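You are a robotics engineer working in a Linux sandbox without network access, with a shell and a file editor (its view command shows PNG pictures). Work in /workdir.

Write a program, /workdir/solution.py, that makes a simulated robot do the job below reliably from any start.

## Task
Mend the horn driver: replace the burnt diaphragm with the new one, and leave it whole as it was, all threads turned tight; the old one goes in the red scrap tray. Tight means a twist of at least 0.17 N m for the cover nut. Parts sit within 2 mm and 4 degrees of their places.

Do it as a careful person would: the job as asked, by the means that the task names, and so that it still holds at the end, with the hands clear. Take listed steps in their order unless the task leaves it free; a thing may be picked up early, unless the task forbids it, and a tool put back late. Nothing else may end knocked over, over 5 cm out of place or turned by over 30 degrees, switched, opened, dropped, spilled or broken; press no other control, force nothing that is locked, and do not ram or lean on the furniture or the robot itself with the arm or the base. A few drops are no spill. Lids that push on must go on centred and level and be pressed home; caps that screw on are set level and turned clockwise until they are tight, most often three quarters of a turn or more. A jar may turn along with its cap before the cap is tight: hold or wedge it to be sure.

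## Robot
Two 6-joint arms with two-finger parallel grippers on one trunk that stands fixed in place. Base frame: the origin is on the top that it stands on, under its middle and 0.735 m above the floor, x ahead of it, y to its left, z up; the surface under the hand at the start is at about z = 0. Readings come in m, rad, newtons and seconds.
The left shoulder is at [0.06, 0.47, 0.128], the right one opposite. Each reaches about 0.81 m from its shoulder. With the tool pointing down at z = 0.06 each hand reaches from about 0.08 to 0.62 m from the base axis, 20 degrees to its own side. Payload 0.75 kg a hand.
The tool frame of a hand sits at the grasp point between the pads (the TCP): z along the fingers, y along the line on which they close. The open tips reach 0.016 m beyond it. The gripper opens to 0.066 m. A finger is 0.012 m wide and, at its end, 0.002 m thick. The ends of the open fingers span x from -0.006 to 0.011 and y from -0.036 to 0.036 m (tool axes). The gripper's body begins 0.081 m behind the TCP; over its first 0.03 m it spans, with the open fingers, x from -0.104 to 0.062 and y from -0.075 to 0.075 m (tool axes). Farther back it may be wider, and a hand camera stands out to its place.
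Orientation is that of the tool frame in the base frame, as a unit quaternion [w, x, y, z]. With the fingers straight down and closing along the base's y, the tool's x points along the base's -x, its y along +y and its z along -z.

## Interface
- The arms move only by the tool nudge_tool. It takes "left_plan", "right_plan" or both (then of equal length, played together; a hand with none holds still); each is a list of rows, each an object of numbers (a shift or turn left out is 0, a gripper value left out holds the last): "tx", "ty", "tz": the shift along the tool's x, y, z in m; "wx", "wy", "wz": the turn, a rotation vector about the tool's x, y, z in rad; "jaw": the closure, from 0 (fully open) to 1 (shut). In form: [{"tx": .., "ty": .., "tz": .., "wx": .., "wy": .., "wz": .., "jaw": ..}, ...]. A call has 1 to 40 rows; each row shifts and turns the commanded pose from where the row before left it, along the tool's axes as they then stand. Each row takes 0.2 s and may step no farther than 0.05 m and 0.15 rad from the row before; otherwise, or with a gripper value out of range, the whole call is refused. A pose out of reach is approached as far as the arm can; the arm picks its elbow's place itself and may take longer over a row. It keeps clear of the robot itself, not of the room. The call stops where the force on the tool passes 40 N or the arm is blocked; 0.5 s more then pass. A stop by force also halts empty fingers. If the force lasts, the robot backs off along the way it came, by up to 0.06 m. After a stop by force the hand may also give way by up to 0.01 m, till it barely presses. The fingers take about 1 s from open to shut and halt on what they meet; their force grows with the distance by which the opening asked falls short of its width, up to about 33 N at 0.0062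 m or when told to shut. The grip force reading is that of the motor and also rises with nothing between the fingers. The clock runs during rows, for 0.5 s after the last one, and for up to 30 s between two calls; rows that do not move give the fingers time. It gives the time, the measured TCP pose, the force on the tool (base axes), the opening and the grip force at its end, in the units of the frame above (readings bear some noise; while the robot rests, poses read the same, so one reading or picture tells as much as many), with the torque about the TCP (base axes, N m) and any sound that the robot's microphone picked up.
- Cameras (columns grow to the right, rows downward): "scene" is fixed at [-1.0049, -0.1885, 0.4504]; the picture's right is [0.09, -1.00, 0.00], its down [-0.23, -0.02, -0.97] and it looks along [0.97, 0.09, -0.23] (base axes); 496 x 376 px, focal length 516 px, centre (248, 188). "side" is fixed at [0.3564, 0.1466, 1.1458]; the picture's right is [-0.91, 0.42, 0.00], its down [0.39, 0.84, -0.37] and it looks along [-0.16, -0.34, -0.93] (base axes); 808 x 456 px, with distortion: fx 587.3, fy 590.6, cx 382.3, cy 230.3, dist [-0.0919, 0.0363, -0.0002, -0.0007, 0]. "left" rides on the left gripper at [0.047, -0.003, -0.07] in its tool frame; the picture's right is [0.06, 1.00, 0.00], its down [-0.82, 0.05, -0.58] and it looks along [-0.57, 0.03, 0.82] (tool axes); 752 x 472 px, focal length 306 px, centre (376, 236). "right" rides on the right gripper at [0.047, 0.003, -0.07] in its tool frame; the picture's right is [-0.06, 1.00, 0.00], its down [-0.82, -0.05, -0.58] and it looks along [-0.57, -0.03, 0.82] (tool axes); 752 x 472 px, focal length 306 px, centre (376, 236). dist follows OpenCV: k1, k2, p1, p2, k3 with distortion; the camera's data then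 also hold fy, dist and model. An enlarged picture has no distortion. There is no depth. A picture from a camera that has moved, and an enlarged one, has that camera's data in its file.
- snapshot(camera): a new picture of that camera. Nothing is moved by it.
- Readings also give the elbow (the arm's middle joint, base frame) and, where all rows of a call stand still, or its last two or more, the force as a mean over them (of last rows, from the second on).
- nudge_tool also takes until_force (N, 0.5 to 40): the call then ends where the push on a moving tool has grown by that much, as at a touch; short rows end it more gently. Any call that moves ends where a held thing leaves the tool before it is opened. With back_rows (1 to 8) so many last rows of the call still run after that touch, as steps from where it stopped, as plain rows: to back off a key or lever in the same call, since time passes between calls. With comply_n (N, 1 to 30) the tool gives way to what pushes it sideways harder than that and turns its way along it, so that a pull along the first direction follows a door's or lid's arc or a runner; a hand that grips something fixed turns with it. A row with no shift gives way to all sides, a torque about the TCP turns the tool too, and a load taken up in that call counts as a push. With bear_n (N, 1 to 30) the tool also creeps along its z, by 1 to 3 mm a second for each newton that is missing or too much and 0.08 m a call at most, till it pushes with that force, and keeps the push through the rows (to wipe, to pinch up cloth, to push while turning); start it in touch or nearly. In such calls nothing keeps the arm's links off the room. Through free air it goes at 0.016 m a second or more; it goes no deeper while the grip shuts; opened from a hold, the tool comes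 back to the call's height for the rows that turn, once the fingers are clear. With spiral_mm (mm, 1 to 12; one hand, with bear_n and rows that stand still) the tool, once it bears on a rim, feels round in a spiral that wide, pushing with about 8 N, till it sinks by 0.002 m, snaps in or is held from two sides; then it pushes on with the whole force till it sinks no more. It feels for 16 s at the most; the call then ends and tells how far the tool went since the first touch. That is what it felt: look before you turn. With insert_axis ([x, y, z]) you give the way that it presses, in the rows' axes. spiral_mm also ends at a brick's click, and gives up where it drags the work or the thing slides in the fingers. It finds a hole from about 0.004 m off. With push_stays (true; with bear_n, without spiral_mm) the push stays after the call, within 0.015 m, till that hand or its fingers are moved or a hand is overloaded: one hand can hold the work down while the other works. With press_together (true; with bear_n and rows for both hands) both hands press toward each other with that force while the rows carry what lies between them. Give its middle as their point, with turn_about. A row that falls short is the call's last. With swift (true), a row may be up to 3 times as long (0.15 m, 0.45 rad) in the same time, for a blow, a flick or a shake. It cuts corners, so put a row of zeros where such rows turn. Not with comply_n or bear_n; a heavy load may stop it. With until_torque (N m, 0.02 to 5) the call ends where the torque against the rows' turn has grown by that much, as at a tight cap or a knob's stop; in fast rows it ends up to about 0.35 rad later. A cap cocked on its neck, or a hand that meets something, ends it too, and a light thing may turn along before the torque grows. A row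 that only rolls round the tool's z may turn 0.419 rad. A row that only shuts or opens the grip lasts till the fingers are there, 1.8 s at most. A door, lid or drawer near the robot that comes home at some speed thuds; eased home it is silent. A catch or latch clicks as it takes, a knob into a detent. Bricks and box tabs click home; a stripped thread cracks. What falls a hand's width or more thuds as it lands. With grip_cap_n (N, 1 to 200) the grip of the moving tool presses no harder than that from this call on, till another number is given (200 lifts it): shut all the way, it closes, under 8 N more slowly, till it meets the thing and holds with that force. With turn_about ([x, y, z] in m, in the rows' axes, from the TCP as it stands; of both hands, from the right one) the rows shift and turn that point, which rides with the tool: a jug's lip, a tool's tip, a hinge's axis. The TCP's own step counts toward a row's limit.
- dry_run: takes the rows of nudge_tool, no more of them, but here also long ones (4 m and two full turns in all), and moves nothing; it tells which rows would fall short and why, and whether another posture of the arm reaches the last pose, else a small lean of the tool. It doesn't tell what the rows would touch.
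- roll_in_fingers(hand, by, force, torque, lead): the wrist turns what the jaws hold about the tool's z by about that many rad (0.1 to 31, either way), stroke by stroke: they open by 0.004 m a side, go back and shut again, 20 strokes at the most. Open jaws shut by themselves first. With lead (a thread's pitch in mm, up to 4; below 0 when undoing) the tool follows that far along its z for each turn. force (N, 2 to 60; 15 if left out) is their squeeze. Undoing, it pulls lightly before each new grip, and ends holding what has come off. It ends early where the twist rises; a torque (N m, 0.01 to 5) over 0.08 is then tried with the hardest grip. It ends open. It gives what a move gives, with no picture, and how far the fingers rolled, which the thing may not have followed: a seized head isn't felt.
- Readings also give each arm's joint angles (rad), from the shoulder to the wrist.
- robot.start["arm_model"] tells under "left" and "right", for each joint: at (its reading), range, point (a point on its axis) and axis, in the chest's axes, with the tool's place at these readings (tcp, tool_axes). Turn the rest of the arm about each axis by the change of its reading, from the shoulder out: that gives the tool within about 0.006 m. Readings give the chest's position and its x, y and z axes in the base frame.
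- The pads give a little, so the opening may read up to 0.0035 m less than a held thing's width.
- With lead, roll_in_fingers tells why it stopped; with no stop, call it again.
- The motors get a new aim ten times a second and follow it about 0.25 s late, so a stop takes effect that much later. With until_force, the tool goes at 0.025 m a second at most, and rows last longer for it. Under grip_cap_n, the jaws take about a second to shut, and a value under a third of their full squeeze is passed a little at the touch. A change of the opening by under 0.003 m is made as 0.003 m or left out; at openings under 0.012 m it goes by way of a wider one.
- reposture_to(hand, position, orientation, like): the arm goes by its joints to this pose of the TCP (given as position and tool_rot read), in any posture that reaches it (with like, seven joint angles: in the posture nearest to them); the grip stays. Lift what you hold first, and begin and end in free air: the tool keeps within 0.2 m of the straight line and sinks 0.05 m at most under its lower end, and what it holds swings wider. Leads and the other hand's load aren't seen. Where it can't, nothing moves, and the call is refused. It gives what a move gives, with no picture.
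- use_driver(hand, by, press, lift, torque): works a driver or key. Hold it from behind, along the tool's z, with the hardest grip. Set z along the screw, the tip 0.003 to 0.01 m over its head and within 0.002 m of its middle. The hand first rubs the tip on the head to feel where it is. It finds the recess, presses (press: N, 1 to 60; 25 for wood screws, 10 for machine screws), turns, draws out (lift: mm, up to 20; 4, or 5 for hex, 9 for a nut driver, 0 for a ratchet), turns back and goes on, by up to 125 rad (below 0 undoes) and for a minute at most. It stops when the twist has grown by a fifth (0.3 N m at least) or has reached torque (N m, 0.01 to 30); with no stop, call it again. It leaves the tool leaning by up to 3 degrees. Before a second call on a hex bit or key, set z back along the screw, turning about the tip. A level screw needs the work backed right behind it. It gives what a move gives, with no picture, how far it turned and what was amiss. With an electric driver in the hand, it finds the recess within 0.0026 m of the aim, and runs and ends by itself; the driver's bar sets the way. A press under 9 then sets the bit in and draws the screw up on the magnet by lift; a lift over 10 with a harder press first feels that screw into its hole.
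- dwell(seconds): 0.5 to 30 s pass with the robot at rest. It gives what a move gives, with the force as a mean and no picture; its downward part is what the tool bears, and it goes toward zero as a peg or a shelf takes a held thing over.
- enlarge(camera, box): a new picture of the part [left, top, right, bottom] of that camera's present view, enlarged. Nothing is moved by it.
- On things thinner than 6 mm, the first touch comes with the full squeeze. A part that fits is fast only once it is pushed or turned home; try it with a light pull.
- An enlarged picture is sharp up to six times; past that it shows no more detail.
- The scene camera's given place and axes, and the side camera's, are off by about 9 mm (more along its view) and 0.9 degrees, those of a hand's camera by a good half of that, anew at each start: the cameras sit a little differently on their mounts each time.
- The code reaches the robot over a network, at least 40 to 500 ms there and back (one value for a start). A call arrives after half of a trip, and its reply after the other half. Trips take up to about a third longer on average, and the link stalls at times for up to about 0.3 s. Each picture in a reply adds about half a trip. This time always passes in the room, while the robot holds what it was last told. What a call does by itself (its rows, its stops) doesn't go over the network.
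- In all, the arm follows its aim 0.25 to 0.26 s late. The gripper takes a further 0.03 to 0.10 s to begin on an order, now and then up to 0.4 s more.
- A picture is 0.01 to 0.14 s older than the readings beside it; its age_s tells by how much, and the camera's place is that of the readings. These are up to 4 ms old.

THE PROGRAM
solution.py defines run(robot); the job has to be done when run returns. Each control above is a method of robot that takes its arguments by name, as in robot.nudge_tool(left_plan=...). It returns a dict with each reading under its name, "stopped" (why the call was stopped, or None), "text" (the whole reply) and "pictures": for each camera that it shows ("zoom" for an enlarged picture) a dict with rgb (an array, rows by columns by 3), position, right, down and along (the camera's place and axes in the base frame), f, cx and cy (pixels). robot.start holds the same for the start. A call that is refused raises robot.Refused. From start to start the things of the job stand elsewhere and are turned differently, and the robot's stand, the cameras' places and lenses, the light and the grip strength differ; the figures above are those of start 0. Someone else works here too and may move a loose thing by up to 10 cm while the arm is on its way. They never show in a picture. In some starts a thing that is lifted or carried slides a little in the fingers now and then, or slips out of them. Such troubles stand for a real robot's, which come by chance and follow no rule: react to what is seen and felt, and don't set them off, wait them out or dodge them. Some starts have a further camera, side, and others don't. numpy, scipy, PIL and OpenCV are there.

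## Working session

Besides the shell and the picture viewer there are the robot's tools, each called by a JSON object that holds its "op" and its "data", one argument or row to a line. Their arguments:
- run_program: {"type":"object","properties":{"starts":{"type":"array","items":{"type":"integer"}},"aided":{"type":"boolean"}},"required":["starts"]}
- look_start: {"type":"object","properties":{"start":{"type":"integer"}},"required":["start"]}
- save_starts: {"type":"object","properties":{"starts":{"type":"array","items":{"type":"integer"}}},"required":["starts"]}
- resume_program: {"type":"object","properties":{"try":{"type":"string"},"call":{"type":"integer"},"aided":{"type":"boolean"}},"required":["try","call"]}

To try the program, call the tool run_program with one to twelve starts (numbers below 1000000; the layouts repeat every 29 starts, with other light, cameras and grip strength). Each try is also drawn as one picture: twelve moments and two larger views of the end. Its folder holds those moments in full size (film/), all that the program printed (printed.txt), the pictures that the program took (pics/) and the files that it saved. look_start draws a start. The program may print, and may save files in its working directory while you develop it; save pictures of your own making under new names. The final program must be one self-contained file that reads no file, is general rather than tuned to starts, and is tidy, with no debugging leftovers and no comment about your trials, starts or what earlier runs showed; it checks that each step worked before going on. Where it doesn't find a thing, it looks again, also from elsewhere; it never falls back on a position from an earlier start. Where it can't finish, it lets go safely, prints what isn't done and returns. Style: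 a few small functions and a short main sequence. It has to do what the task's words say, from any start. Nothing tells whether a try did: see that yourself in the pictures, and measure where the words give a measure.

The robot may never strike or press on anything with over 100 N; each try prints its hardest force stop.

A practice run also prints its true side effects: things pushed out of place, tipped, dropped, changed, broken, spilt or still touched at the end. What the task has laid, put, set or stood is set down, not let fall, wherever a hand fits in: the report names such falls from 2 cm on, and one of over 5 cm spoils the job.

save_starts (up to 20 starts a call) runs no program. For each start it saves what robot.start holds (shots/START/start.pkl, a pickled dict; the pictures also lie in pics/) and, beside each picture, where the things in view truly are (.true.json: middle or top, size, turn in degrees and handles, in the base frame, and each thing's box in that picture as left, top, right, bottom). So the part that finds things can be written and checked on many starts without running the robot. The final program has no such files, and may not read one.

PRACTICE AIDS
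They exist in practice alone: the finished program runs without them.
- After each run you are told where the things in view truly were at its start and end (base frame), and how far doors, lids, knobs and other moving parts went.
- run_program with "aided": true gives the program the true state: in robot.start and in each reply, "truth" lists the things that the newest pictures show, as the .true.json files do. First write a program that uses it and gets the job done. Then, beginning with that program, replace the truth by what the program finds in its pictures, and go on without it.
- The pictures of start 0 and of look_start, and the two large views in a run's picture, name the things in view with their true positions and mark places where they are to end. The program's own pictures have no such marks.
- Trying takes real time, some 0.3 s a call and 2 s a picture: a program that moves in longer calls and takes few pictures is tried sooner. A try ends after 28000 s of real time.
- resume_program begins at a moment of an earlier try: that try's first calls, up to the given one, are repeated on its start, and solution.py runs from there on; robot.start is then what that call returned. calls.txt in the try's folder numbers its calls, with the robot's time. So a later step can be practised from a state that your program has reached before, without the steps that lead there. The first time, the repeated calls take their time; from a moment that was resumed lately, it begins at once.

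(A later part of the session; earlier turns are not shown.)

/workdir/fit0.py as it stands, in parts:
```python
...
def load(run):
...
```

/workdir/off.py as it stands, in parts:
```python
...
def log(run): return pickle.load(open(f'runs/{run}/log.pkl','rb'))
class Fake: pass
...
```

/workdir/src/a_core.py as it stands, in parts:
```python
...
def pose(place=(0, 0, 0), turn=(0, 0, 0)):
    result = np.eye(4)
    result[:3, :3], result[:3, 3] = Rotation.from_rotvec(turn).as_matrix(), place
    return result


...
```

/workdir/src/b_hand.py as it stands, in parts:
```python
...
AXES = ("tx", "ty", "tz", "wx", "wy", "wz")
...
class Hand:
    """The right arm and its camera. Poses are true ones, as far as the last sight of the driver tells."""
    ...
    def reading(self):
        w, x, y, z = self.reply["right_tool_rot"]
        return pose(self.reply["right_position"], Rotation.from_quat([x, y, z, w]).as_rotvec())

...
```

```bash
cd /workdir && python3 - <<'EOF'
exec(open('/workdir/jl.py').read())
np.set_printoptions(precision=1,suppress=True,linewidth=200,formatter={'float':lambda v:f'{v:6.1f}'})
L=log('016_start7'); f=Fake(); f.start=pickle.load(open('runs/016_start7/ck_0.pkl','rb'))['start']; h=Hand(f); h.reply=L[93][2]
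for k in range(95,108):
    n,kw,r=L[k]
    if n!='nudge_tool': continue
    p0=h.reading; aim=p0
    for row in kw['right_plan']:
        s=[row.get(a,0) for a in AXES]; aim=aim@pose(s[:3],s[3:])
    h.reply=r; print(k,len(kw['right_plan']),'aim',aim[:3,3]*1e3,'got',h.reading[:3,3]*1e3,'q',np.array(r['right_joint angles']),r['right_ft_force'],r['time_s'])
print(L[99][2]['text']); print(f.start['arm_model']['right']['range'])
EOF
```

```text
95 1 aim [ 132.2 -121.2  185.4] got [ 131.9 -121.2  185.3] q [   1.3    0.0    0.0    1.7    0.1    1.4   -0.4] [1.0, 6.1, 2.3] 259.4
96 7 aim [ 132.4 -119.3  319.4] got [ 131.7 -123.6  321.2] q [   1.3    0.0    0.0    1.2    0.1    1.9   -0.4] [-1.2, -5.7, -5.1] 261.7
97 15 aim [ 415.7   45.9  313.8] got [ 237.4  -61.8  319.7] q [   1.1    0.5    0.0    0.5    0.0    2.2   -1.3] [-4.5, -9.0, -6.7] 264.0
98 10 aim [ 413.7   47.0  314.1] got [ 238.7  -60.1  319.8] q [   1.1    0.5    0.0    0.4    0.0    2.2   -1.3] [-4.4, -8.4, -5.8] 265.2
99 10 aim [ 414.0   46.9  314.1] got [ 241.4  -58.7  318.1] q [   1.1    0.6    0.0    0.4    0.1    2.2   -1.3] [2.2, 5.1, 4.1] 266.5
100 10 aim [ 414.0   46.9  314.1] got [ 242.1  -58.3  317.4] q [   1.1    0.6    0.0    0.4    0.0    2.2   -1.3] [-3.3, -7.6, -5.4] 267.6
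101 23 aim [ 415.4   47.7   59.1] got [ 328.4   -5.9  188.5] q [   1.0    0.9    0.0    0.3    0.0    2.0   -2.0] [-3.6, -6.3, -1.8] 270.9
102 12 aim [ 412.8   47.9   63.3] got [ 333.4   -2.7  178.6] q [   1.0    0.9    0.0    0.3    0.0    2.0   -2.1] [-1.6, -1.1, 2.3] 272.3
103 11 aim [ 414.0   47.2   63.3] got [ 334.2   -0.1  174.2] q [   1.0    0.9    0.0    0.2    0.0    2.0   -2.1] [-2.6, -2.8, 2.5] 273.6
105 7 aim [ 414.0   47.2   83.3] got [ 336.2    2.2  165.8] q [   1.0    0.9    0.0    0.3    0.0    2.0   -2.1] [2.4, 5.8, 4.2] 275.4
106 6 aim [ 414.0   47.2   83.3] got [ 341.0   -0.4  166.6] q [   1.0    0.9    0.0    0.3    0.0    2.0   -2.1] [-3.5, -3.5, 0.3] 276.5
107 6 aim [ 414.1   47.2   83.3] got [ 342.2    2.9  158.4] q [   1.0    0.9    0.0    0.3    0.0    2.0   -2.1] [1.5, 3.8, 0.9] 277.6
time_s: 266.5
left_position: [0.395, 0.4712, 0.2028]
left_tool_rot: [-0.007, 0.001, 1.0, 0.002]
left_ft_force: [0.4, 0.5, -0.2]
left_ft_torque: [0.0, -0.05, 0.0]
left_finger_gap: 0.0659
left_finger_force: 0.1
left_joint angles: [-0.002, -0.068, 0.0, 1.735, -0.005, 1.489, -0.003]
left_elbow: [0.099, 0.47, 0.4307]
right_position: [0.2414, -0.0587, 0.3181]
right_tool_rot: [0.021, 0.946, -0.323, -0.023]
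right_ft_force: [2.2, 5.1, 4.1]
right_ft_torque: [-0.15, 0.04, -0.02]
right_finger_gap: 0.036
right_finger_force: 0.0
right_joint angles: [1.138, 0.552, 0.0, 0.438, 0.051, 2.197, -1.318]
right_elbow: [0.147, -0.281, 0.353]
right hand out of reach, approached as far as the arm can: row 2 (row 2: joint 5 at its end (1 is at the shoulder); short by 0.021 m and 0.105 rad)
right joints allow a turn about the tool's z of: [4.363, -1.745]
chest position: [0.0002, -0.0, 0.128]
chest axes: [[1.0, 0.0, 0.0], [0.0, 1.0, 0.0], [0.0, 0.0, 1.0]]
[[-3.05433, 3.05433], [-1.81514, 1.22173], [0.0, 0.0], [0.03491, 3.10669], [-3.05433, 3.05433], [-1.8326, 2.19911], [-3.05433, 3.05433]]
```

```bash
cd /workdir && ls && wc -l src/*.py && cat mk.sh && cat src/a_core.py
```

```text
V.pkl
V2.pkl
ba.py
body.py
devlib.py
drv.pkl
drv0.py
fing.pkl
fing0.py
fing1.py
fit0.py
jl.py
lag.py
mk.sh
mont.py
off.py
old
pics
runs
shots
solution.py
src
start0
v
  364 src/a_core.py
  146 src/b_hand.py
  221 src/c_bench.py
  271 src/d_job.py
    7 src/t7.py
    9 src/t8.py
   79 src/z_dev.py
 1097 total
#!/bin/bash
cd /workdir/src; cat a_core.py b_hand.py $(ls [c-y]_*.py 2>/dev/null) z_dev.py $1 > ../solution.py; python3 -c "import ast;ast.parse(open('../solution.py').read())"
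"""Mend a horn driver with the right hand: swap the burnt diaphragm for the new one.

The arm's readings are off by millimetres and degrees, so edge models of the fingers, the driver
and its parts are fitted to the hand camera's pictures, and the hand is steered by those fits.
Poses are 4 x 4 matrices in the base frame, lengths are in metres and angles in radians.
"""
from collections import namedtuple
from functools import cached_property, partial
from itertools import chain

import cv2
import numpy as np
from numpy.linalg import inv, norm
from scipy.ndimage import distance_transform_edt
from scipy.spatial.transform import Rotation

MM, DEG, UP = 0.001, np.pi / 180, (0, 0, 1)


class Trouble(Exception):
    """A step did not work, and trying again did not help."""


class Slipped(Trouble):
    """The part is no longer between the fingers."""


# ---------------------------------------------------------------- geometry

def pose(place=(0, 0, 0), turn=(0, 0, 0)):
    result = np.eye(4)
    result[:3, :3], result[:3, 3] = Rotation.from_rotvec(turn).as_matrix(), place
    return result


def yawed(place, yaw):
    return pose(place, (0, 0, yaw))


def hand_down(place, yaw):
    """The tool pointing straight down, its camera looking the way of yaw."""
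    return yawed(place, yaw) @ pose(turn=(0, np.pi, 0))


def yaw_of(frame):
    return np.arctan2(-frame[0, 1], frame[1, 1])


def bearing(vector):
    return np.arctan2(vector[1], vector[0])


def wrap(angle):
    return (angle + np.pi) % (2 * np.pi) - np.pi


def moved(frame, step):
    """The frame shifted by step[:3] and turned about its origin by step[3:], in the outer axes."""
    result = pose(turn=step[3:]) @ frame
    result[:3, 3] = frame[:3, 3] + step[:3]
    return result


def raised(frame, height):
    return pose((0, 0, height)) @ frame


def step_between(start, end):
    return np.r_[end[:3, 3] - start[:3, 3], Rotation.from_matrix(end[:3, :3] @ start[:3, :3].T).as_rotvec()]


def offset(frame, place):
    """How far the frame lies beside the place and how far above it."""
    return norm((frame - place)[:2, 3]), (frame - place)[2, 3]


def tilt(frame):
    return np.arccos(min(frame[2, 2], 1))


def carried(frame, points):
    return np.asarray(points) @ frame[:3, :3].T + frame[:3, 3]


def spread(flat, up, lean, yaw):
    """Standard deviations of a pose: level and upright in mm, lean and yaw in degrees."""
    return np.array([flat * MM, flat * MM, up * MM, lean * DEG, lean * DEG, yaw * DEG])


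def grid(flat, up, pitch):
    """Shifts of up to flat to the sides and up to up in height, the latter twice as far apart."""
    sides, heights = [np.arange(-(size // step), size // step + 1) * step
                      for size, step in ((flat, pitch), (up, 2 * pitch))]
    return np.stack(np.meshgrid(sides, sides, heights), -1).reshape(-1, 3)


def turns(axis, reach, pitch):
    return np.outer(np.arange(-reach, reach + 1, pitch) * DEG, axis)


# ---------------------------------------------------------------- shapes, measured in mm

# edges: rows of a point and its tangent; solids: upright cylinders (x, y, radius, foot, top)
Shape = namedtuple("Shape", "edges solids")


def rim(radius, z, x=0, count=48):
    angles = (np.arange(count) + 0.5) * 2 * np.pi / count
    cos, sin = np.cos(angles), np.sin(angles)
    return np.c_[x + radius * cos, radius * sin, z + 0 * cos, -sin, cos, 0 * cos]


def line(start, end, count):
    start, way = np.array(start), np.subtract(end, start)
    shares = (np.arange(count)[:, None] + 0.5) / count
    return np.c_[start + shares * way, np.tile(way / norm(way), (count, 1))]


def polygon(radius, z, count):
    corners = rim(radius, z, count=count)[:, :3]
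    return np.vstack([line(start, end, 4) for start, end in zip(corners, np.roll(corners, 1, 0))])


def mirrored(*edges):
    """These edges with their mirror images in x and in y."""
    return np.vstack([edge * ((x, y, 1) * 2) for edge in edges for x in (1, -1) for y in (1, -1)])


def shape(edges, solids=()):
    return Shape(np.vstack(edges) * MM, np.reshape(solids, (-1, 5)) * MM)


def placed(model, frame):
    """The shape standing upright at this frame."""
    feet = carried(frame, model.solids[:, [0, 1, 3]])
    return Shape(np.c_[carried(frame, model.edges[:, :3]), model.edges[:, 3:] @ frame[:3, :3].T],
                 np.c_[feet[:, :2], model.solids[:, 2], feet[:, 2], model.solids[:, 4] + frame[2, 3]])


def joined(*models):
    return Shape(*map(np.vstack, zip(*models)))


def finger_shape(gap):
    y = gap / MM / 2 - 0.1
    edges = np.vstack([line((6.7, y, 16), (0.1, y, 16.1), 10),
                       line((-2.3, y + 0.2, 14.1), (-19.43, y + 4.99, -33), 24),
                       line((8.64, y + 2.11, 14.8), (13.17, y + 12.25, -8), 20)])
    return shape([edges, edges * ((1, -1, 1) * 2)])


def finger_hull(gap, side):
    corners = [(8.4, 0, 16), (8.4, 1.6, 16), (-1.6, 0, 16), (-27, 7, -54), (-19, 50, -54), (20, 40, -43),
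               (16.5, 20, -25)]
    return (np.array(corners) * MM + (0, gap / 2, 0)) * (1, side, 1)


def hand_underside(gap):
    """Points all over the lower face of the fingers, the camera and the gripper's body, in the tool frame."""
    steps = [((-2, 9), gap / MM / 2 + 2, 16), ((-10, 13), gap / MM / 2 + 12, -8), ((-17, 17), gap / MM / 2 + 20, -25),
             ((-22, 20), gap / MM / 2 + 40, -43), ((30, 66), 22, -62), ((-40, 40), 75, -81), ((-104, 62), 45, -81)]
    return np.array([(x, y, z) for ends, half, z in steps
                     for x in np.linspace(*ends, 2 + (ends[1] - ends[0]) // 20)
                     for y in (np.linspace(-half, half, 5) if z < -50 else (-half, half))]) * MM


BODY = shape([rim(56.04, 60, count=96), rim(60, 21.2, count=60), rim(2, 73.9, 44, 8), rim(2, 73.9, -44, 8),
              rim(4.8, 6.8, 80, 8), rim(4.8, 6.8, -80, 8),
              mirrored(line((67.7, 16, 4.8), (67.7, 58, 4.8), 10), line((0, 61.8, 4.8), (64, 61.8, 4.8), 13),
                       line((89.9, 0, 3.4), (89.9, 10, 3.4), 2), line((70, 12.1, 3.4), (88, 12.1, 3.4), 4))],
             [(0, 0, 59.5, 22, 43), (0, 0, 55.8, 5, 60), (0, 0, 91, 0, 3.4)])
COVER = shape([rim(25.96, 26), rim(16.04, 26.4), rim(3.95, 6, 44, 12), rim(3.95, 6, -44, 12),
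               mirrored(line((31, 10.9, 6), (53, 10.9, 6), 8), line((54, 0, 5.8), (54, 9, 5.8), 3))],
              [(0, 0, 29, 0, 23), (0, 0, 25.8, 0, 26)] + [(x, 0, 12, 0, 5.9) for x in (-45, -34, 34, 45)])
NUT = shape([rim(3.17, 13, count=16), polygon(12.55, 13, 12)], [(0, 0, 13, 0, 13)])
DIAPHRAGM = shape([rim(25, 15.1), rim(20, 15.75)], [(0, 0, 25, 7, 15.2), (0, 0, 12, 15, 21)])
TRAY = shape([mirrored(line((69, 0, 30), (69, 48, 30), 12), line((0, 59, 30), (58, 59, 30), 14))],
             [(x, y, 40, 0, 30) for x in (-38, 0, 38) for y in (-27, 27)])
STAND = shape([np.zeros((0, 6))], [(0, 0, 50, 0, 60), (0, 0, 33, 0, 110), (-25, 0, 30, 0, 170), (-60, 0, 40, 0, 400)])

# where the parts belong on the driver
HALF_TURN = yawed((0, 0, 0), np.pi)
DIAPHRAGM_SEAT, COVER_SEAT = pose((0, 0, 53 * MM)), pose((0, 0, 60 * MM))
NUT_SEATS = [turn @ pose((-44 * MM, 0, 66 * MM)) for turn in (np.eye(4), HALF_TURN)]
DRIVER = joined(BODY, placed(COVER, COVER_SEAT), *[placed(NUT, seat) for seat in NUT_SEATS])


def is_red(red, green, blue):
    return red > 1.3 * np.maximum(green, blue)


def is_blue(red, green, blue):
    return (blue > 1.4 * red) & (blue > 1.1 * green)


def is_brown(red, green, blue):
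    return (red > 0.98 * green) & (red > blue)


def is_table(red, green, blue):
    return (green > 1.13 * red + 2) & (green > 0.95 * blue)


def is_metal(red, green, blue):
    return ~is_table(red, green, blue)


class Part:
    """A thing on the bench, painted in a colour along a ring (radius and height), and where it was last seen.

    The fingers take it across width, their ends at grip over its foot; it looks the same after a turn by period.
    """

    def __init__(self, name, model, colour, ring, period, width=0, grip=0):
        self.name, self.model, self.colour, self.paint = name, model, colour, rim(*ring, count=12)[:, :3] * MM
        self.period, self.width, self.grip = period, width * MM, grip * MM
        self.place = self.seat = None

    @property
    def radius(self):
        return max(norm(self.model.solids[:, :2], axis=1) + self.model.solids[:, 2])

    @property
    def yaws(self):
        return turns(UP, self.period // 2, 3)

    @property
    def sits(self):
        if self.seat is None:
            return False
        beside, above = offset(self.place, self.seat)
        return beside < 2 * MM and abs(above) < 1.5 * MM and tilt(self.place) < 4 * DEG


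# ---------------------------------------------------------------- pictures

class View:
    """A picture, with the camera's pose and a mask of what the fingers and their load hide."""

    def __init__(self, picture):
        self.rgb, self.focal = picture["rgb"], picture["f"]
        self.middle = np.array([picture["cx"], picture["cy"]]) - 0.5
        axes = np.c_[picture["right"], picture["down"], picture["along"]]
        self.camera = pose(picture["position"], Rotation.from_matrix(axes).as_rotvec())
        self.masked = np.zeros(self.rgb.shape[:2], np.uint8)

    @cached_property
    def slopes(self):
        smooth = cv2.GaussianBlur(self.rgb.astype(np.float32), (0, 0), 0.7)
        return cv2.Sobel(smooth, -1, 1, 0) / 8, cv2.Sobel(smooth, -1, 0, 1) / 8

    @cached_property
    def grain(self):
        """Cosine and sine of twice the direction across the edge at each pixel, fading where there is none."""
        x, y = self.slopes
        xx, xy, yy = [cv2.GaussianBlur((a * b).sum(2), (0, 0), 1.5) for a, b in ((x, x), (x, y), (y, y))]
        return np.dstack([xx - yy, 2 * xy]) / (xx + yy + 30)[..., None]

    def pixels(self, points):
        local = carried(inv(self.camera), points)
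        return local[..., :2] / np.maximum(local[..., 2:], MM) * self.focal + self.middle

    def mask(self, points, margin=4):
        hull = cv2.convexHull(self.pixels(points).clip(-20000, 20000).round().astype(np.int32))
        cv2.fillPoly(self.masked, [hull], 1)
        cv2.polylines(self.masked, [hull], True, 1, 2 * margin)

    def sample(self, image, pixels):
        """Which of the pixels show the bench, and the image's values there."""
        inside = ((pixels > 4) & (pixels < np.array(self.masked.shape[::-1]) - 5)).all(-1)
        columns, rows = np.moveaxis(np.where(inside[..., None], pixels, 0).round().astype(int), -1, 0)
        return inside & (self.masked[rows, columns] == 0), image[rows, columns]

    def coloured(self, colour, points):
        """Which of the points are shown, and which are shown in this colour."""
        shown, rgb = self.sample(cv2.blur(self.rgb, (3, 3)), self.pixels(points))
        return shown, shown & colour(*np.moveaxis(rgb.astype(float), -1, 0))

    def unhidden(self, model, frame):
        """The model's edges that its own solids do not hide."""
        points = model.edges[:, :3]
        seen, rays = np.ones(len(points), bool), carried(inv(frame), self.camera[:3, 3]) - points
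        for x, y, radius, foot, top in model.solids:
            offsets = points[:, :2] - (x, y)
            nearest = -(offsets * rays[:, :2]).sum(1) / (rays[:, :2] ** 2).sum(1)
            share = nearest.clip(*[((z - points[:, 2]) / rays[:, 2]).clip(0, 1) for z in (foot, top)])
            seen &= (points[:, 2] > top - 0.2 * MM) | (norm(offsets + share[:, None] * rays[:, :2], axis=1) > radius)
        return model.edges[seen]

    def project(self, edges, frame, shifts=0):
        """The edges' pixels and their normals in the picture."""
        pixels = self.pixels(carried(frame, edges[:, :3]) + shifts)
        along = self.pixels(carried(frame, edges[:, :3] + 0.1 * edges[:, 3:]) + shifts) - pixels
        return pixels, along[..., ::-1] * (1, -1) / (norm(along, axis=-1, keepdims=True) + 1e-12)

    def outline(self, model, frame):
        """The model's edge points that can be seen, with their pixels and normals."""
        edges = self.unhidden(model, frame)
        pixels, normals = self.project(edges, frame)
        shown, _ = self.sample(self.masked, pixels)
        return edges[shown, :3], pixels[shown], normals[shown]

    def edges_near(self, pixels, normals, reach):
        """How far along each normal the likeliest edge lies, and a weight from its contrast."""
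        offsets = np.arange(-2 * reach - 1, 2 * reach + 1.01, 0.5)
        tangents = normals[:, ::-1] * (1, -1)
        tracks = [(pixels + k * tangents)[:, None] + offsets[:, None] * normals[:, None] for k in (-1, 0, 1)]
        x, y = [sum(cv2.remap(slope, track.astype(np.float32), None, cv2.INTER_CUBIC) for track in tracks) / 3
                for slope in self.slopes]
        across, along = [norm(x * way[:, None, :1] + y * way[:, None, 1:], axis=2) for way in (normals, tangents)]
        before, here, after = across[:, :-2], across[:, 1:-1], across[:, 2:]
        peaks = (here > before) & (here >= after) & (here > 2 * along[:, 1:-1]) & (here > 2.5)
        merit = peaks * np.sqrt(here) * np.exp(-0.5 * (offsets[1:-1] / reach) ** 2)
        best = np.arange(len(pixels)), merit.argmax(1)
        bend = np.minimum(before[best] - 2 * here[best] + after[best], -1e-6)
        distances = offsets[1:-1][best[1]] + peaks[best] * 0.25 * (before[best] - after[best]) / bend
        return distances, peaks[best] * np.minimum(here[best] / 15, 1)

    def search(self, model, frame, shifts, rotations=((0, 0, 0),)):
        """The pose, among these shifts and turns of the frame, whose outline lies best along edges."""
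        best, best_score = frame, -np.inf
        for rotation in rotations:
            turned = moved(frame, np.r_[0, 0, 0, rotation])
            edges = self.unhidden(model, turned)
            for batch in np.array_split(shifts, len(shifts) // 2000 + 1):
                pixels, normals = self.project(edges, turned, batch[:, None])
                shown, grain = self.sample(self.grain, pixels)
                x, y = np.moveaxis(normals, -1, 0)
                scores = (shown * (grain[..., 0] * (x * x - y * y) + grain[..., 1] * 2 * x * y)).sum(1)
                if scores.max() > best_score:
                    best, best_score = moved(turned, np.r_[batch[scores.argmax()], 0, 0, 0]), scores.max()
        return best

    def locate(self, model, guess, flat, up, sigma, rotations=((0, 0, 0),)):
        """Search within so many mm of the guess and fit the model there."""
        pitch = 2.5 * norm((guess - self.camera)[:3, 3]) / self.focal
        start = self.search(model, guess, grid(flat * MM, up * MM, pitch))
        start = self.search(model, start, grid(pitch, 0, pitch), rotations)
        return fit([self], model, start, start, sigma)


def fit(views, model, frame, prior, sigma, reaches=(4, 3, 2, 2, 1.5, 1)):
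    """Draw the model onto the views' edges; give its pose and the share of its outline that matches."""
    for reach in reaches:
        matches = []
        for view in views:
            points, pixels, normals = view.outline(model, frame)
            if len(points) < 24:
                return frame, 0.0
            distances, weights = view.edges_near(pixels, normals, reach)
            matches.append((view, points, pixels + distances[:, None] * normals, normals, weights))
        weights = np.concatenate([match[-1] for match in matches])

        def misses(trial):
            return np.concatenate([((view.pixels(carried(trial, points)) - found) * normals).sum(1)
                                   for view, points, found, normals, _ in matches])

        for _ in range(3):
            miss = misses(frame)
            slope = np.array([misses(moved(frame, 1e-6 * way)) - miss for way in np.eye(6)]) / 1e-6
            weighted = slope * weights / (1 + (2 * miss / reach) ** 2)
            pull = weighted @ miss + step_between(prior, frame) / sigma ** 2
            frame = moved(frame, -np.linalg.solve(weighted @ slope.T + np.diag(sigma ** -2.0), pull))
    return frame, np.mean((abs(miss) < 0.8) & (weights > 0))
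```

```bash
cd /workdir && cat src/b_hand.py
```

```text
# ---------------------------------------------------------------- the arm

OPEN = 66 * MM
TIP = 16 * MM                                             # from the TCP to the fingers' ends
AXES = ("tx", "ty", "tz", "wx", "wy", "wz")
JOINTS = [0, 1, 3, 4, 5, 6]
FRICTION = np.array([3, 12, 10, 4, 6, 4]) * 0.001         # how far each joint trails its aim


class Hand:
    """The right arm and its camera. Poses are true ones, as far as the last sight of the driver tells."""

    def __init__(self, robot):
        self.robot, self.reply = robot, robot.start
        self.error, self.lag = np.zeros(6), np.zeros(6)
        self.mount = inv(self.reading) @ View(robot.start["pictures"]["right"]).camera
        self.shoulder = np.array(robot.start["arm_model"]["right"]["point"][0][:2])

    @property
    def reading(self):
        w, x, y, z = self.reply["right_tool_rot"]
        return pose(self.reply["right_position"], Rotation.from_quat([x, y, z, w]).as_rotvec())

    @property
    def pose(self):
        return moved(self.reading, self.error)

    @property
    def gap(self):
        return self.reply["right_finger_gap"]

    @property
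    def twist(self):
        """The torque that holds the hand back from turning clockwise."""
        return self.reply["right_ft_torque"][2]

    def wrist(self, tool):
        """The angle of the last joint with the tool pointing down at this pose."""
        return wrap(bearing(tool[:2, 3] - self.shoulder) - yaw_of(tool))

    def jacobian(self):
        model, links, axes, points = self.robot.start["arm_model"]["right"], np.eye(4), [], []
        for joint in JOINTS:
            axis, point = np.array(model["axis"][joint]), np.array(model["point"][joint])
            axes.append(links[:3, :3] @ axis)
            points.append(carried(links, point))
            angle = self.reply["right_joint angles"][joint] - model["at"][joint]
            links = links @ pose(point, axis * angle) @ pose(-point)
        return np.c_[np.cross(axes, carried(links, model["tcp"]) - np.array(points)), axes].T

    def play(self, rows, touching=False, **options):
        """Play rows of the tool's steps and keep count of the joints' lag; give the reason of a stop."""
        aim = self.reading
        for row in rows:
            step = [row.get(name, 0) for name in AXES]
            aim = aim @ pose(step[:3], step[3:])
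        plan = [{name: float(value) for name, value in row.items()} for row in rows]
        self.reply = self.robot.nudge_tool(right_plan=plan, **options)
        self.lag = self.lag + np.linalg.solve(self.jacobian(), step_between(self.reading, aim))
        if not touching:
            self.lag = self.lag.clip(-FRICTION, FRICTION)
        if self.reply["stopped"]:
            self.lag = np.zeros(6)
        return self.reply["stopped"]

    def shift(self, step, pace=25 * MM, **options):
        """Take up the joints' slack, then shift and turn the aim by this step in the base's axes."""
        jacobian = self.jacobian()
        slack = jacobian @ (0.8 * FRICTION * np.tanh(np.linalg.solve(jacobian, step) / 0.0015) - self.lag)
        count = int(np.clip(np.ceil(max(norm(step[:3]) / pace, norm(step[3:]) / 0.14)), 1, 39))
        rows, frame = [], self.reading
        for part in [slack / max(1, norm(slack[:3]) / 0.04, norm(slack[3:]) / 0.1)] + [step / count] * count:
            rows.append(dict(zip(AXES, np.r_[part[:3] @ frame[:3, :3], part[3:] @ frame[:3, :3]])))
            frame = moved(frame, part)
        return self.play(rows, **options)

    def toward(self, goal, **options):
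        return self.shift(step_between(self.pose, goal), **options)

    def near(self, goal, flat, up, angle=1.5 * DEG):
        miss = step_between(self.pose, goal)
        return norm(miss[:2]) < flat and abs(miss[2]) < up and norm(miss[3:]) < angle

    def go(self, goal, flat=3 * MM, up=3 * MM, tries=3, **options):
        """Move through free air until the hand is this near to the goal or the tries are spent."""
        for _ in range(tries):
            if not self.near(goal, flat, up):
                self.check(self.toward(goal, **options))

    def check(self, stopped):
        if stopped:
            raise Slipped("the part slipped out") if self.gap < 10 * MM else Trouble("the hand met something")

    def rise(self, height, **options):
        self.check(self.toward(raised(self.pose, height), **options))

    def crossing(self, goal):
        """The level step to above or below the goal, turning the way that the wrist allows."""
        swing = wrap(bearing(goal[:2, 3] - self.shoulder) - bearing(self.pose[:2, 3] - self.shoulder))
        turn = swing + self.reply["right_joint angles"][6] - self.wrist(goal)
        return np.r_[(goal - self.pose)[:2, 3], 0, 0, 0, turn + wrap(yaw_of(goal) - yaw_of(self.pose) - turn)]

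    def travel(self, goal, height):
        """Rise to this height, cross to above the goal and sink to it."""
        above = raised(goal, max(height - goal[2, 3], 0))
        if not self.near(goal, 20 * MM, 1, 20 * DEG):
            if self.pose[2, 3] < above[2, 3] - 5 * MM:
                self.rise(above[2, 3] - self.pose[2, 3])
            self.check(self.shift(self.crossing(goal) + np.r_[0, 0, above[2, 3] - self.pose[2, 3], 0, 0, 0]))
            self.go(above, 6 * MM, 10 * MM)
        self.go(goal, pace=15 * MM)

    def jaws(self, gap):
        self.play([{"jaw": 1 - min(gap / OPEN, 1)}], touching=True)

    def look(self, box=None):
        """A picture from the hand, or an enlarged part of it."""
        if box:
            view = View(self.robot.enlarge(camera="right", box=box)["pictures"]["zoom"])
        else:
            view = View(self.robot.snapshot(camera="right")["pictures"]["right"])
        view.camera = self.pose @ self.mount
        for side in (1, -1):
            view.mask(carried(self.pose, finger_hull(self.gap, side)))
        return view

    def calibrate(self):
        """Find how the camera truly sits on the hand, from the open fingers in its pictures."""
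        fingers, given, whole = finger_shape(OPEN), inv(self.mount), self.look()
        corners = whole.pixels(carried(self.pose, [(15 * MM, -50 * MM, TIP), (-20 * MM, 50 * MM, 0)]))
        views = [whole, self.look([int(side) for side in corners.ravel()])]
        for view in views:
            view.camera, view.masked[:] = np.eye(4), 0
        sigma = spread(4, 8, 0.7, 0.7)
        tool, _ = fit([whole], fingers, whole.search(fingers, given, grid(10 * MM, 18 * MM, 0.6 * MM)), given, sigma)
        tool, match = fit(views, fingers, tool, given, sigma, (3, 2, 1.5, 1))
        if match > 0.7:
            self.mount = inv(tool)
        return match > 0.7

    def correct(self, view, seen, true):
        """A fixed thing was just seen at one pose and is known to be at another: mend the hand's pose by it."""
        self.error = step_between(self.reading, true @ inv(seen) @ self.pose)
        view.camera = self.pose @ self.mount
```

```bash
cd /workdir && cat src/c_bench.py
```

```text
# ---------------------------------------------------------------- what is where

CARRY, HIGH = 125 * MM, 310 * MM                          # heights that clear the driver, and the leaflet too
LOOKOUTS = [(0.13, -0.2), (0.15, -0.36), (0.28, -0.2), (0.3, -0.4), (0.22, -0.02), (0, -0.25)]
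CELL = 5 * MM
CELLS = grid(0.6, 0, CELL).reshape(-1, round(len(grid(0.6, 0, CELL)) ** 0.5), 3)


def cells_of(points):
    columns, rows = np.moveaxis(((points - CELLS[0, 0]) / CELL).round().astype(int)[..., :2], -1, 0)
    return rows.clip(0, len(CELLS) - 1), columns.clip(0, len(CELLS) - 1)


def relief(solids):
    """The height of these solids over each cell of the table."""
    heights = np.zeros(CELLS.shape[:2])
    for x, y, radius, _, top in solids:
        heights = np.maximum(heights, top * (norm(CELLS[..., :2] - (x, y), axis=2) < radius))
    return heights


class Bench:
    """The driver, its parts and the room around them, as the hand's camera has seen them."""

    def __init__(self, hand):
        self.hand, self.held, self.grasp = hand, None, None
        self.driver = Part("driver", DRIVER, is_red, (10, 86), 180)
        self.tray = Part("scrap tray", TRAY, is_red, (42, 10), 180)
        self.cover = Part("cover", COVER, is_red, (11, 26), 180, 58, 10)
        self.old = Part("burnt diaphragm", DIAPHRAGM, is_brown, (22.5, 15), 0, 50, 10.5)
        self.new = Part("new diaphragm", DIAPHRAGM, is_blue, (22.5, 15), 0, 50, 10.5)
        self.nuts = [Part(f"{which} nut", NUT, is_metal, (8, 13), 30, 24.2, 3) for which in ("first", "second")]
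        self.parts = [self.tray, self.cover, self.old, self.new, *self.nuts]
        self.clutter = np.zeros(CELLS.shape[:2])

    def over_driver(self, frame):
        return offset(frame, self.driver.place)[0] < 60 * MM

    def solids(self, without=None):
        """The solids of the driver's body and of the parts that lie about."""
        parts = [part for part in self.parts if part.place is not None and part not in (without, self.held)]
        return joined(placed(BODY, self.driver.place), *[placed(part.model, part.place) for part in parts]).solids

    def look(self):
        """A picture, by which the grasp on a held part and, over the driver, the hand's pose are mended."""
        view = self.hand.look()
        if self.held:
            self.check_grasp(view)
        if self.over_driver(self.hand.pose) and not self.sight_driver(view):
            raise Trouble("the driver is not to be seen under the hand")
        return view

    def check_grasp(self, view):
        part, guess = self.held, self.hand.pose @ self.grasp
        if self.hand.gap < part.width / 2:
            raise Slipped(f"the {part.name} slipped out")
        seen, match = view.locate(part.model, guess, 4, 4, spread(5, 5, 3, 2), part.yaws[norm(part.yaws, axis=1) < 0.3])
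        for lean in turns(self.hand.pose[:3, 1], 24, 8) if match < 0.75 else ():
            trial = view.locate(part.model, moved(guess, np.r_[0, 0, 0, lean]), 12, 10, spread(10, 10, 6, 2))
            seen, match = max((seen, match), trial, key=lambda result: result[1])
        if match < 0.5:
            raise Slipped(f"the {part.name} is not to be seen in the fingers")
        self.grasp = inv(self.hand.pose) @ seen
        for x, _, radius, foot, top in part.model.solids:
            view.mask(carried(seen, np.vstack([rim(radius, z, x, 16)[:, :3] for z in (foot, top)])), 5)

    def sight_driver(self, view):
        """Mend the hand's pose by the driver's body, which is bolted down; tell whether it was seen."""
        place = self.driver.place
        body = Shape(BODY.edges, placed(Shape(BODY.edges, self.solids()), inv(place)).solids)
        seen, match = view.locate(body, place, 4, 2, spread(3, 3, 0.7, 0.7))
        if match < 0.85:
            wide = view.locate(body, place, 24, 10, spread(15, 10, 3, 3), turns(UP, 6, 2))
            seen, match = wide if wide[1] > match + 0.05 else (seen, match)
        if match > 0.55:
            self.hand.correct(view, seen, place)
        return match > 0.55

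    def sees(self, part, view, reach):
        """Tell whether the part is within so many mm of its place, and note where it is."""
        seen, match = view.locate(part.model, part.place, reach, min(reach, 6), spread(reach, 5, 2, 2), part.yaws)
        shown, painted = view.coloured(part.colour, carried(seen, part.paint))
        found = match > 0.6 and painted.sum() >= 0.6 * shown.sum()
        if found:
            part.place = seen
        return found

    def spot(self, part, view, level=0):
        """The part's pose, if it stands at this height anywhere in the picture; else None."""
        places = grid(0.35, 0, 2.5 * MM) + (*self.hand.pose[:2, 3], level)
        places = places[view.coloured(part.colour, places[:, None] + part.paint)[1].mean(1) > 0.6]
        shown, bare = view.coloured(is_table, places[:, None] + rim(part.radius + 12 * MM, 0, count=12)[:, :3])
        places = places[bare.sum(1) > 0.4 * shown.sum(1)]
        for _ in range(3):
            if len(places) == 0:
                break
            guess = view.search(part.model, pose(places[0]), places - places[0], turns(UP, part.period // 2, 6))
            seen, match = view.locate(part.model, guess, 6, 20, spread(20, 20, 4, 2), turns(UP, 6, 2))
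            shown = len(view.outline(part.model, seen)[0]) / len(view.unhidden(part.model, seen))
            if match > 0.75 and match * shown > 0.55 and abs(seen[2, 3] - level) < 25 * MM and tilt(seen) < 9 * DEG:
                return seen
            places = places[norm(places - guess[:3, 3], axis=1) > 30 * MM]
        return None

    def viewpoints(self, middle, height, back):
        """Pictures of the bench around this pose, looking each way from so far back."""
        for yaw in yaw_of(self.hand.pose) + np.arange(6) * 60 * DEG:
            goal = hand_down(carried(yawed((*middle[:2, 3], height), yaw), (-back, 0, 0)), yaw)
            if self.reachable(goal) and self.crowding(self.ground(), goal, OPEN) == 0:
                self.travel(goal)
                view = self.hand.look()
                self.sight_driver(view)
                yield view

    def find(self, part, views=()):
        """Look for a part on the table, in these pictures and then from elsewhere, and note where it is."""
        last = self.driver.place if part.place is None else part.place
        rounds = [self.viewpoints(last, *ring) for ring in ((0.18, 0.07), (HIGH, 0.07), (HIGH, -0.08))]
        for view in chain(views, *rounds):
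            seen = self.spot(part, view)
            if seen is not None:
                part.place = yawed((*seen[:2, 3], 0), yaw_of(last) + wrap(2 * (yaw_of(seen) - yaw_of(last))) / 2)
                return
        raise Trouble(f"the {part.name} is not to be found")

    def find_driver(self):
        calibrated = False
        self.hand.jaws(OPEN)
        for lookout in LOOKOUTS:
            self.hand.travel(hand_down((*lookout, HIGH), 0), HIGH)
            calibrated = calibrated or self.hand.calibrate()
            view = self.hand.look()
            seen = self.spot(self.driver, view) if calibrated else None
            if seen is not None:
                self.driver.place = yawed((*seen[:2, 3], 0), yaw_of(seen))
                return self.hand.correct(view, seen, self.driver.place)
        raise Trouble("the driver is not to be found")

    def square_up(self):
        """Place the driver by two sights of it from apart, since positions read truer than angles."""
        place, read, local = self.driver.place, [], []
        yaw = bearing(place[:2, 3] - self.hand.shoulder)
        for back in (180 * MM, 30 * MM):
            self.hand.travel(hand_down(carried(yawed((*place[:2, 3], HIGH), yaw), (-back, 0, 0)), yaw), HIGH)
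            view = self.hand.look()
            if not self.sight_driver(view):
                raise Trouble("the driver is not to be seen again")
            read.append(self.hand.reading[:3, 3])
            local.append(carried(inv(place), self.hand.pose[:3, 3]))
        yaw = bearing(read[1] - read[0]) - bearing(local[1] - local[0])
        self.driver.place = yawed((*carried(yawed(read[1], yaw), -local[1])[:2], 0), yaw)
        self.hand.correct(view, place, self.driver.place)

    def survey(self):
        """Find the driver, the new diaphragm and the tray, and map whatever else stands on the table."""
        self.find_driver()
        self.square_up()
        for part, seat in zip((self.old, self.cover, *self.nuts), (DIAPHRAGM_SEAT, COVER_SEAT, *NUT_SEATS)):
            part.place, part.seat = self.driver.place @ seat, self.driver.place @ seat
        self.new.seat = self.old.seat
        views = list(self.viewpoints(self.driver.place, HIGH, 70 * MM))
        self.map_clutter(views)
        for part in (self.new, self.tray):
            self.find(part, views)
        self.map_clutter(views)

    def map_clutter(self, views):
        """Take what is neither bare table nor a known thing for something tall with steep sides."""
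        shown, bare = np.any([view.coloured(is_table, CELLS) for view in views], 0)
        known = relief(np.vstack([self.solids(), STAND.solids])) > 0
        free = bare | (distance_transform_edt(~known) * CELL < 20 * MM)
        taken = cv2.morphologyEx((shown & ~free).astype(np.uint8), cv2.MORPH_OPEN, np.ones((3, 3))) > 0
        taken = distance_transform_edt(~taken) < distance_transform_edt(~free)
        self.clutter = np.minimum(distance_transform_edt(taken) * CELL * 3, HIGH - 40 * MM)

    def ground(self, without=None):
        return np.maximum(self.clutter, relief(np.vstack([self.solids(without), STAND.solids])))

    def crowding(self, ground, tool, gap):
        """How deep the hand at this pose would dip into things, the more so the nearer to them it is."""
        points = carried(tool, hand_underside(gap))
        ring = rim(1, 0, count=8)[:, :3]
        return sum(weight * (ground[cells_of(points[:, None] + margin * ring)] - points[:, 2:]).clip(0).mean()
                   for margin, weight in ((3 * MM, 30), (10 * MM, 5), (20 * MM, 1)))

    def travel(self, goal):
        """Go to the goal by the lowest way that has room."""
        ground, start, step = self.ground(), self.hand.pose, self.hand.crossing(goal)

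        def cost(height):
            way = [raised(moved(start, share * step), height - start[2, 3]) for share in np.linspace(0, 1, 12)]
            return sum(self.crowding(ground, tool, self.hand.gap) for tool in way) + 0.01 * height
        self.hand.travel(goal, min(np.linspace(CARRY, HIGH, 6), key=cost))

    def reachable(self, tool):
        return 0.17 < norm(tool[:2, 3] - self.hand.shoulder) < 0.52 and abs(self.hand.wrist(tool)) < 2.8 \
            and norm(tool[:2, 3]) > 60 * MM

    def roomiest(self, place, yaws, gap, liked, without):
        """Of these yaws of the hand at this place, the one with most room, and else the nearest to the liked one."""
        ground = self.ground(without)

        def cost(yaw):
            tool = hand_down(place, yaw)
            return (abs(self.hand.wrist(tool)) > 2.8) + self.crowding(ground, tool, gap) + 1e-5 * abs(wrap(yaw - liked))
        return min(yaws, key=cost)

    def free_spot(self, part, yaw):
        """The nearest place on the table with room for the part and for the hand that sets it down."""
        ground = self.ground()
        room = distance_transform_edt(ground == 0) * CELL - part.radius
        costs = norm(CELLS[..., :2] - self.hand.pose[:2, 3], axis=2) + 6 * (35 * MM - room).clip(0)
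        spots = CELLS.reshape(-1, 3)[costs.ravel().argsort()[:600:3]]

        def cost(spot):
            tool = hand_down(spot + (0, 0, part.grip + TIP), yaw)
            return costs[cells_of(spot)] + 100 * self.crowding(ground, tool, part.width + 12 * MM) \
                + (not self.reachable(tool))
        return min(spots, key=cost)
```

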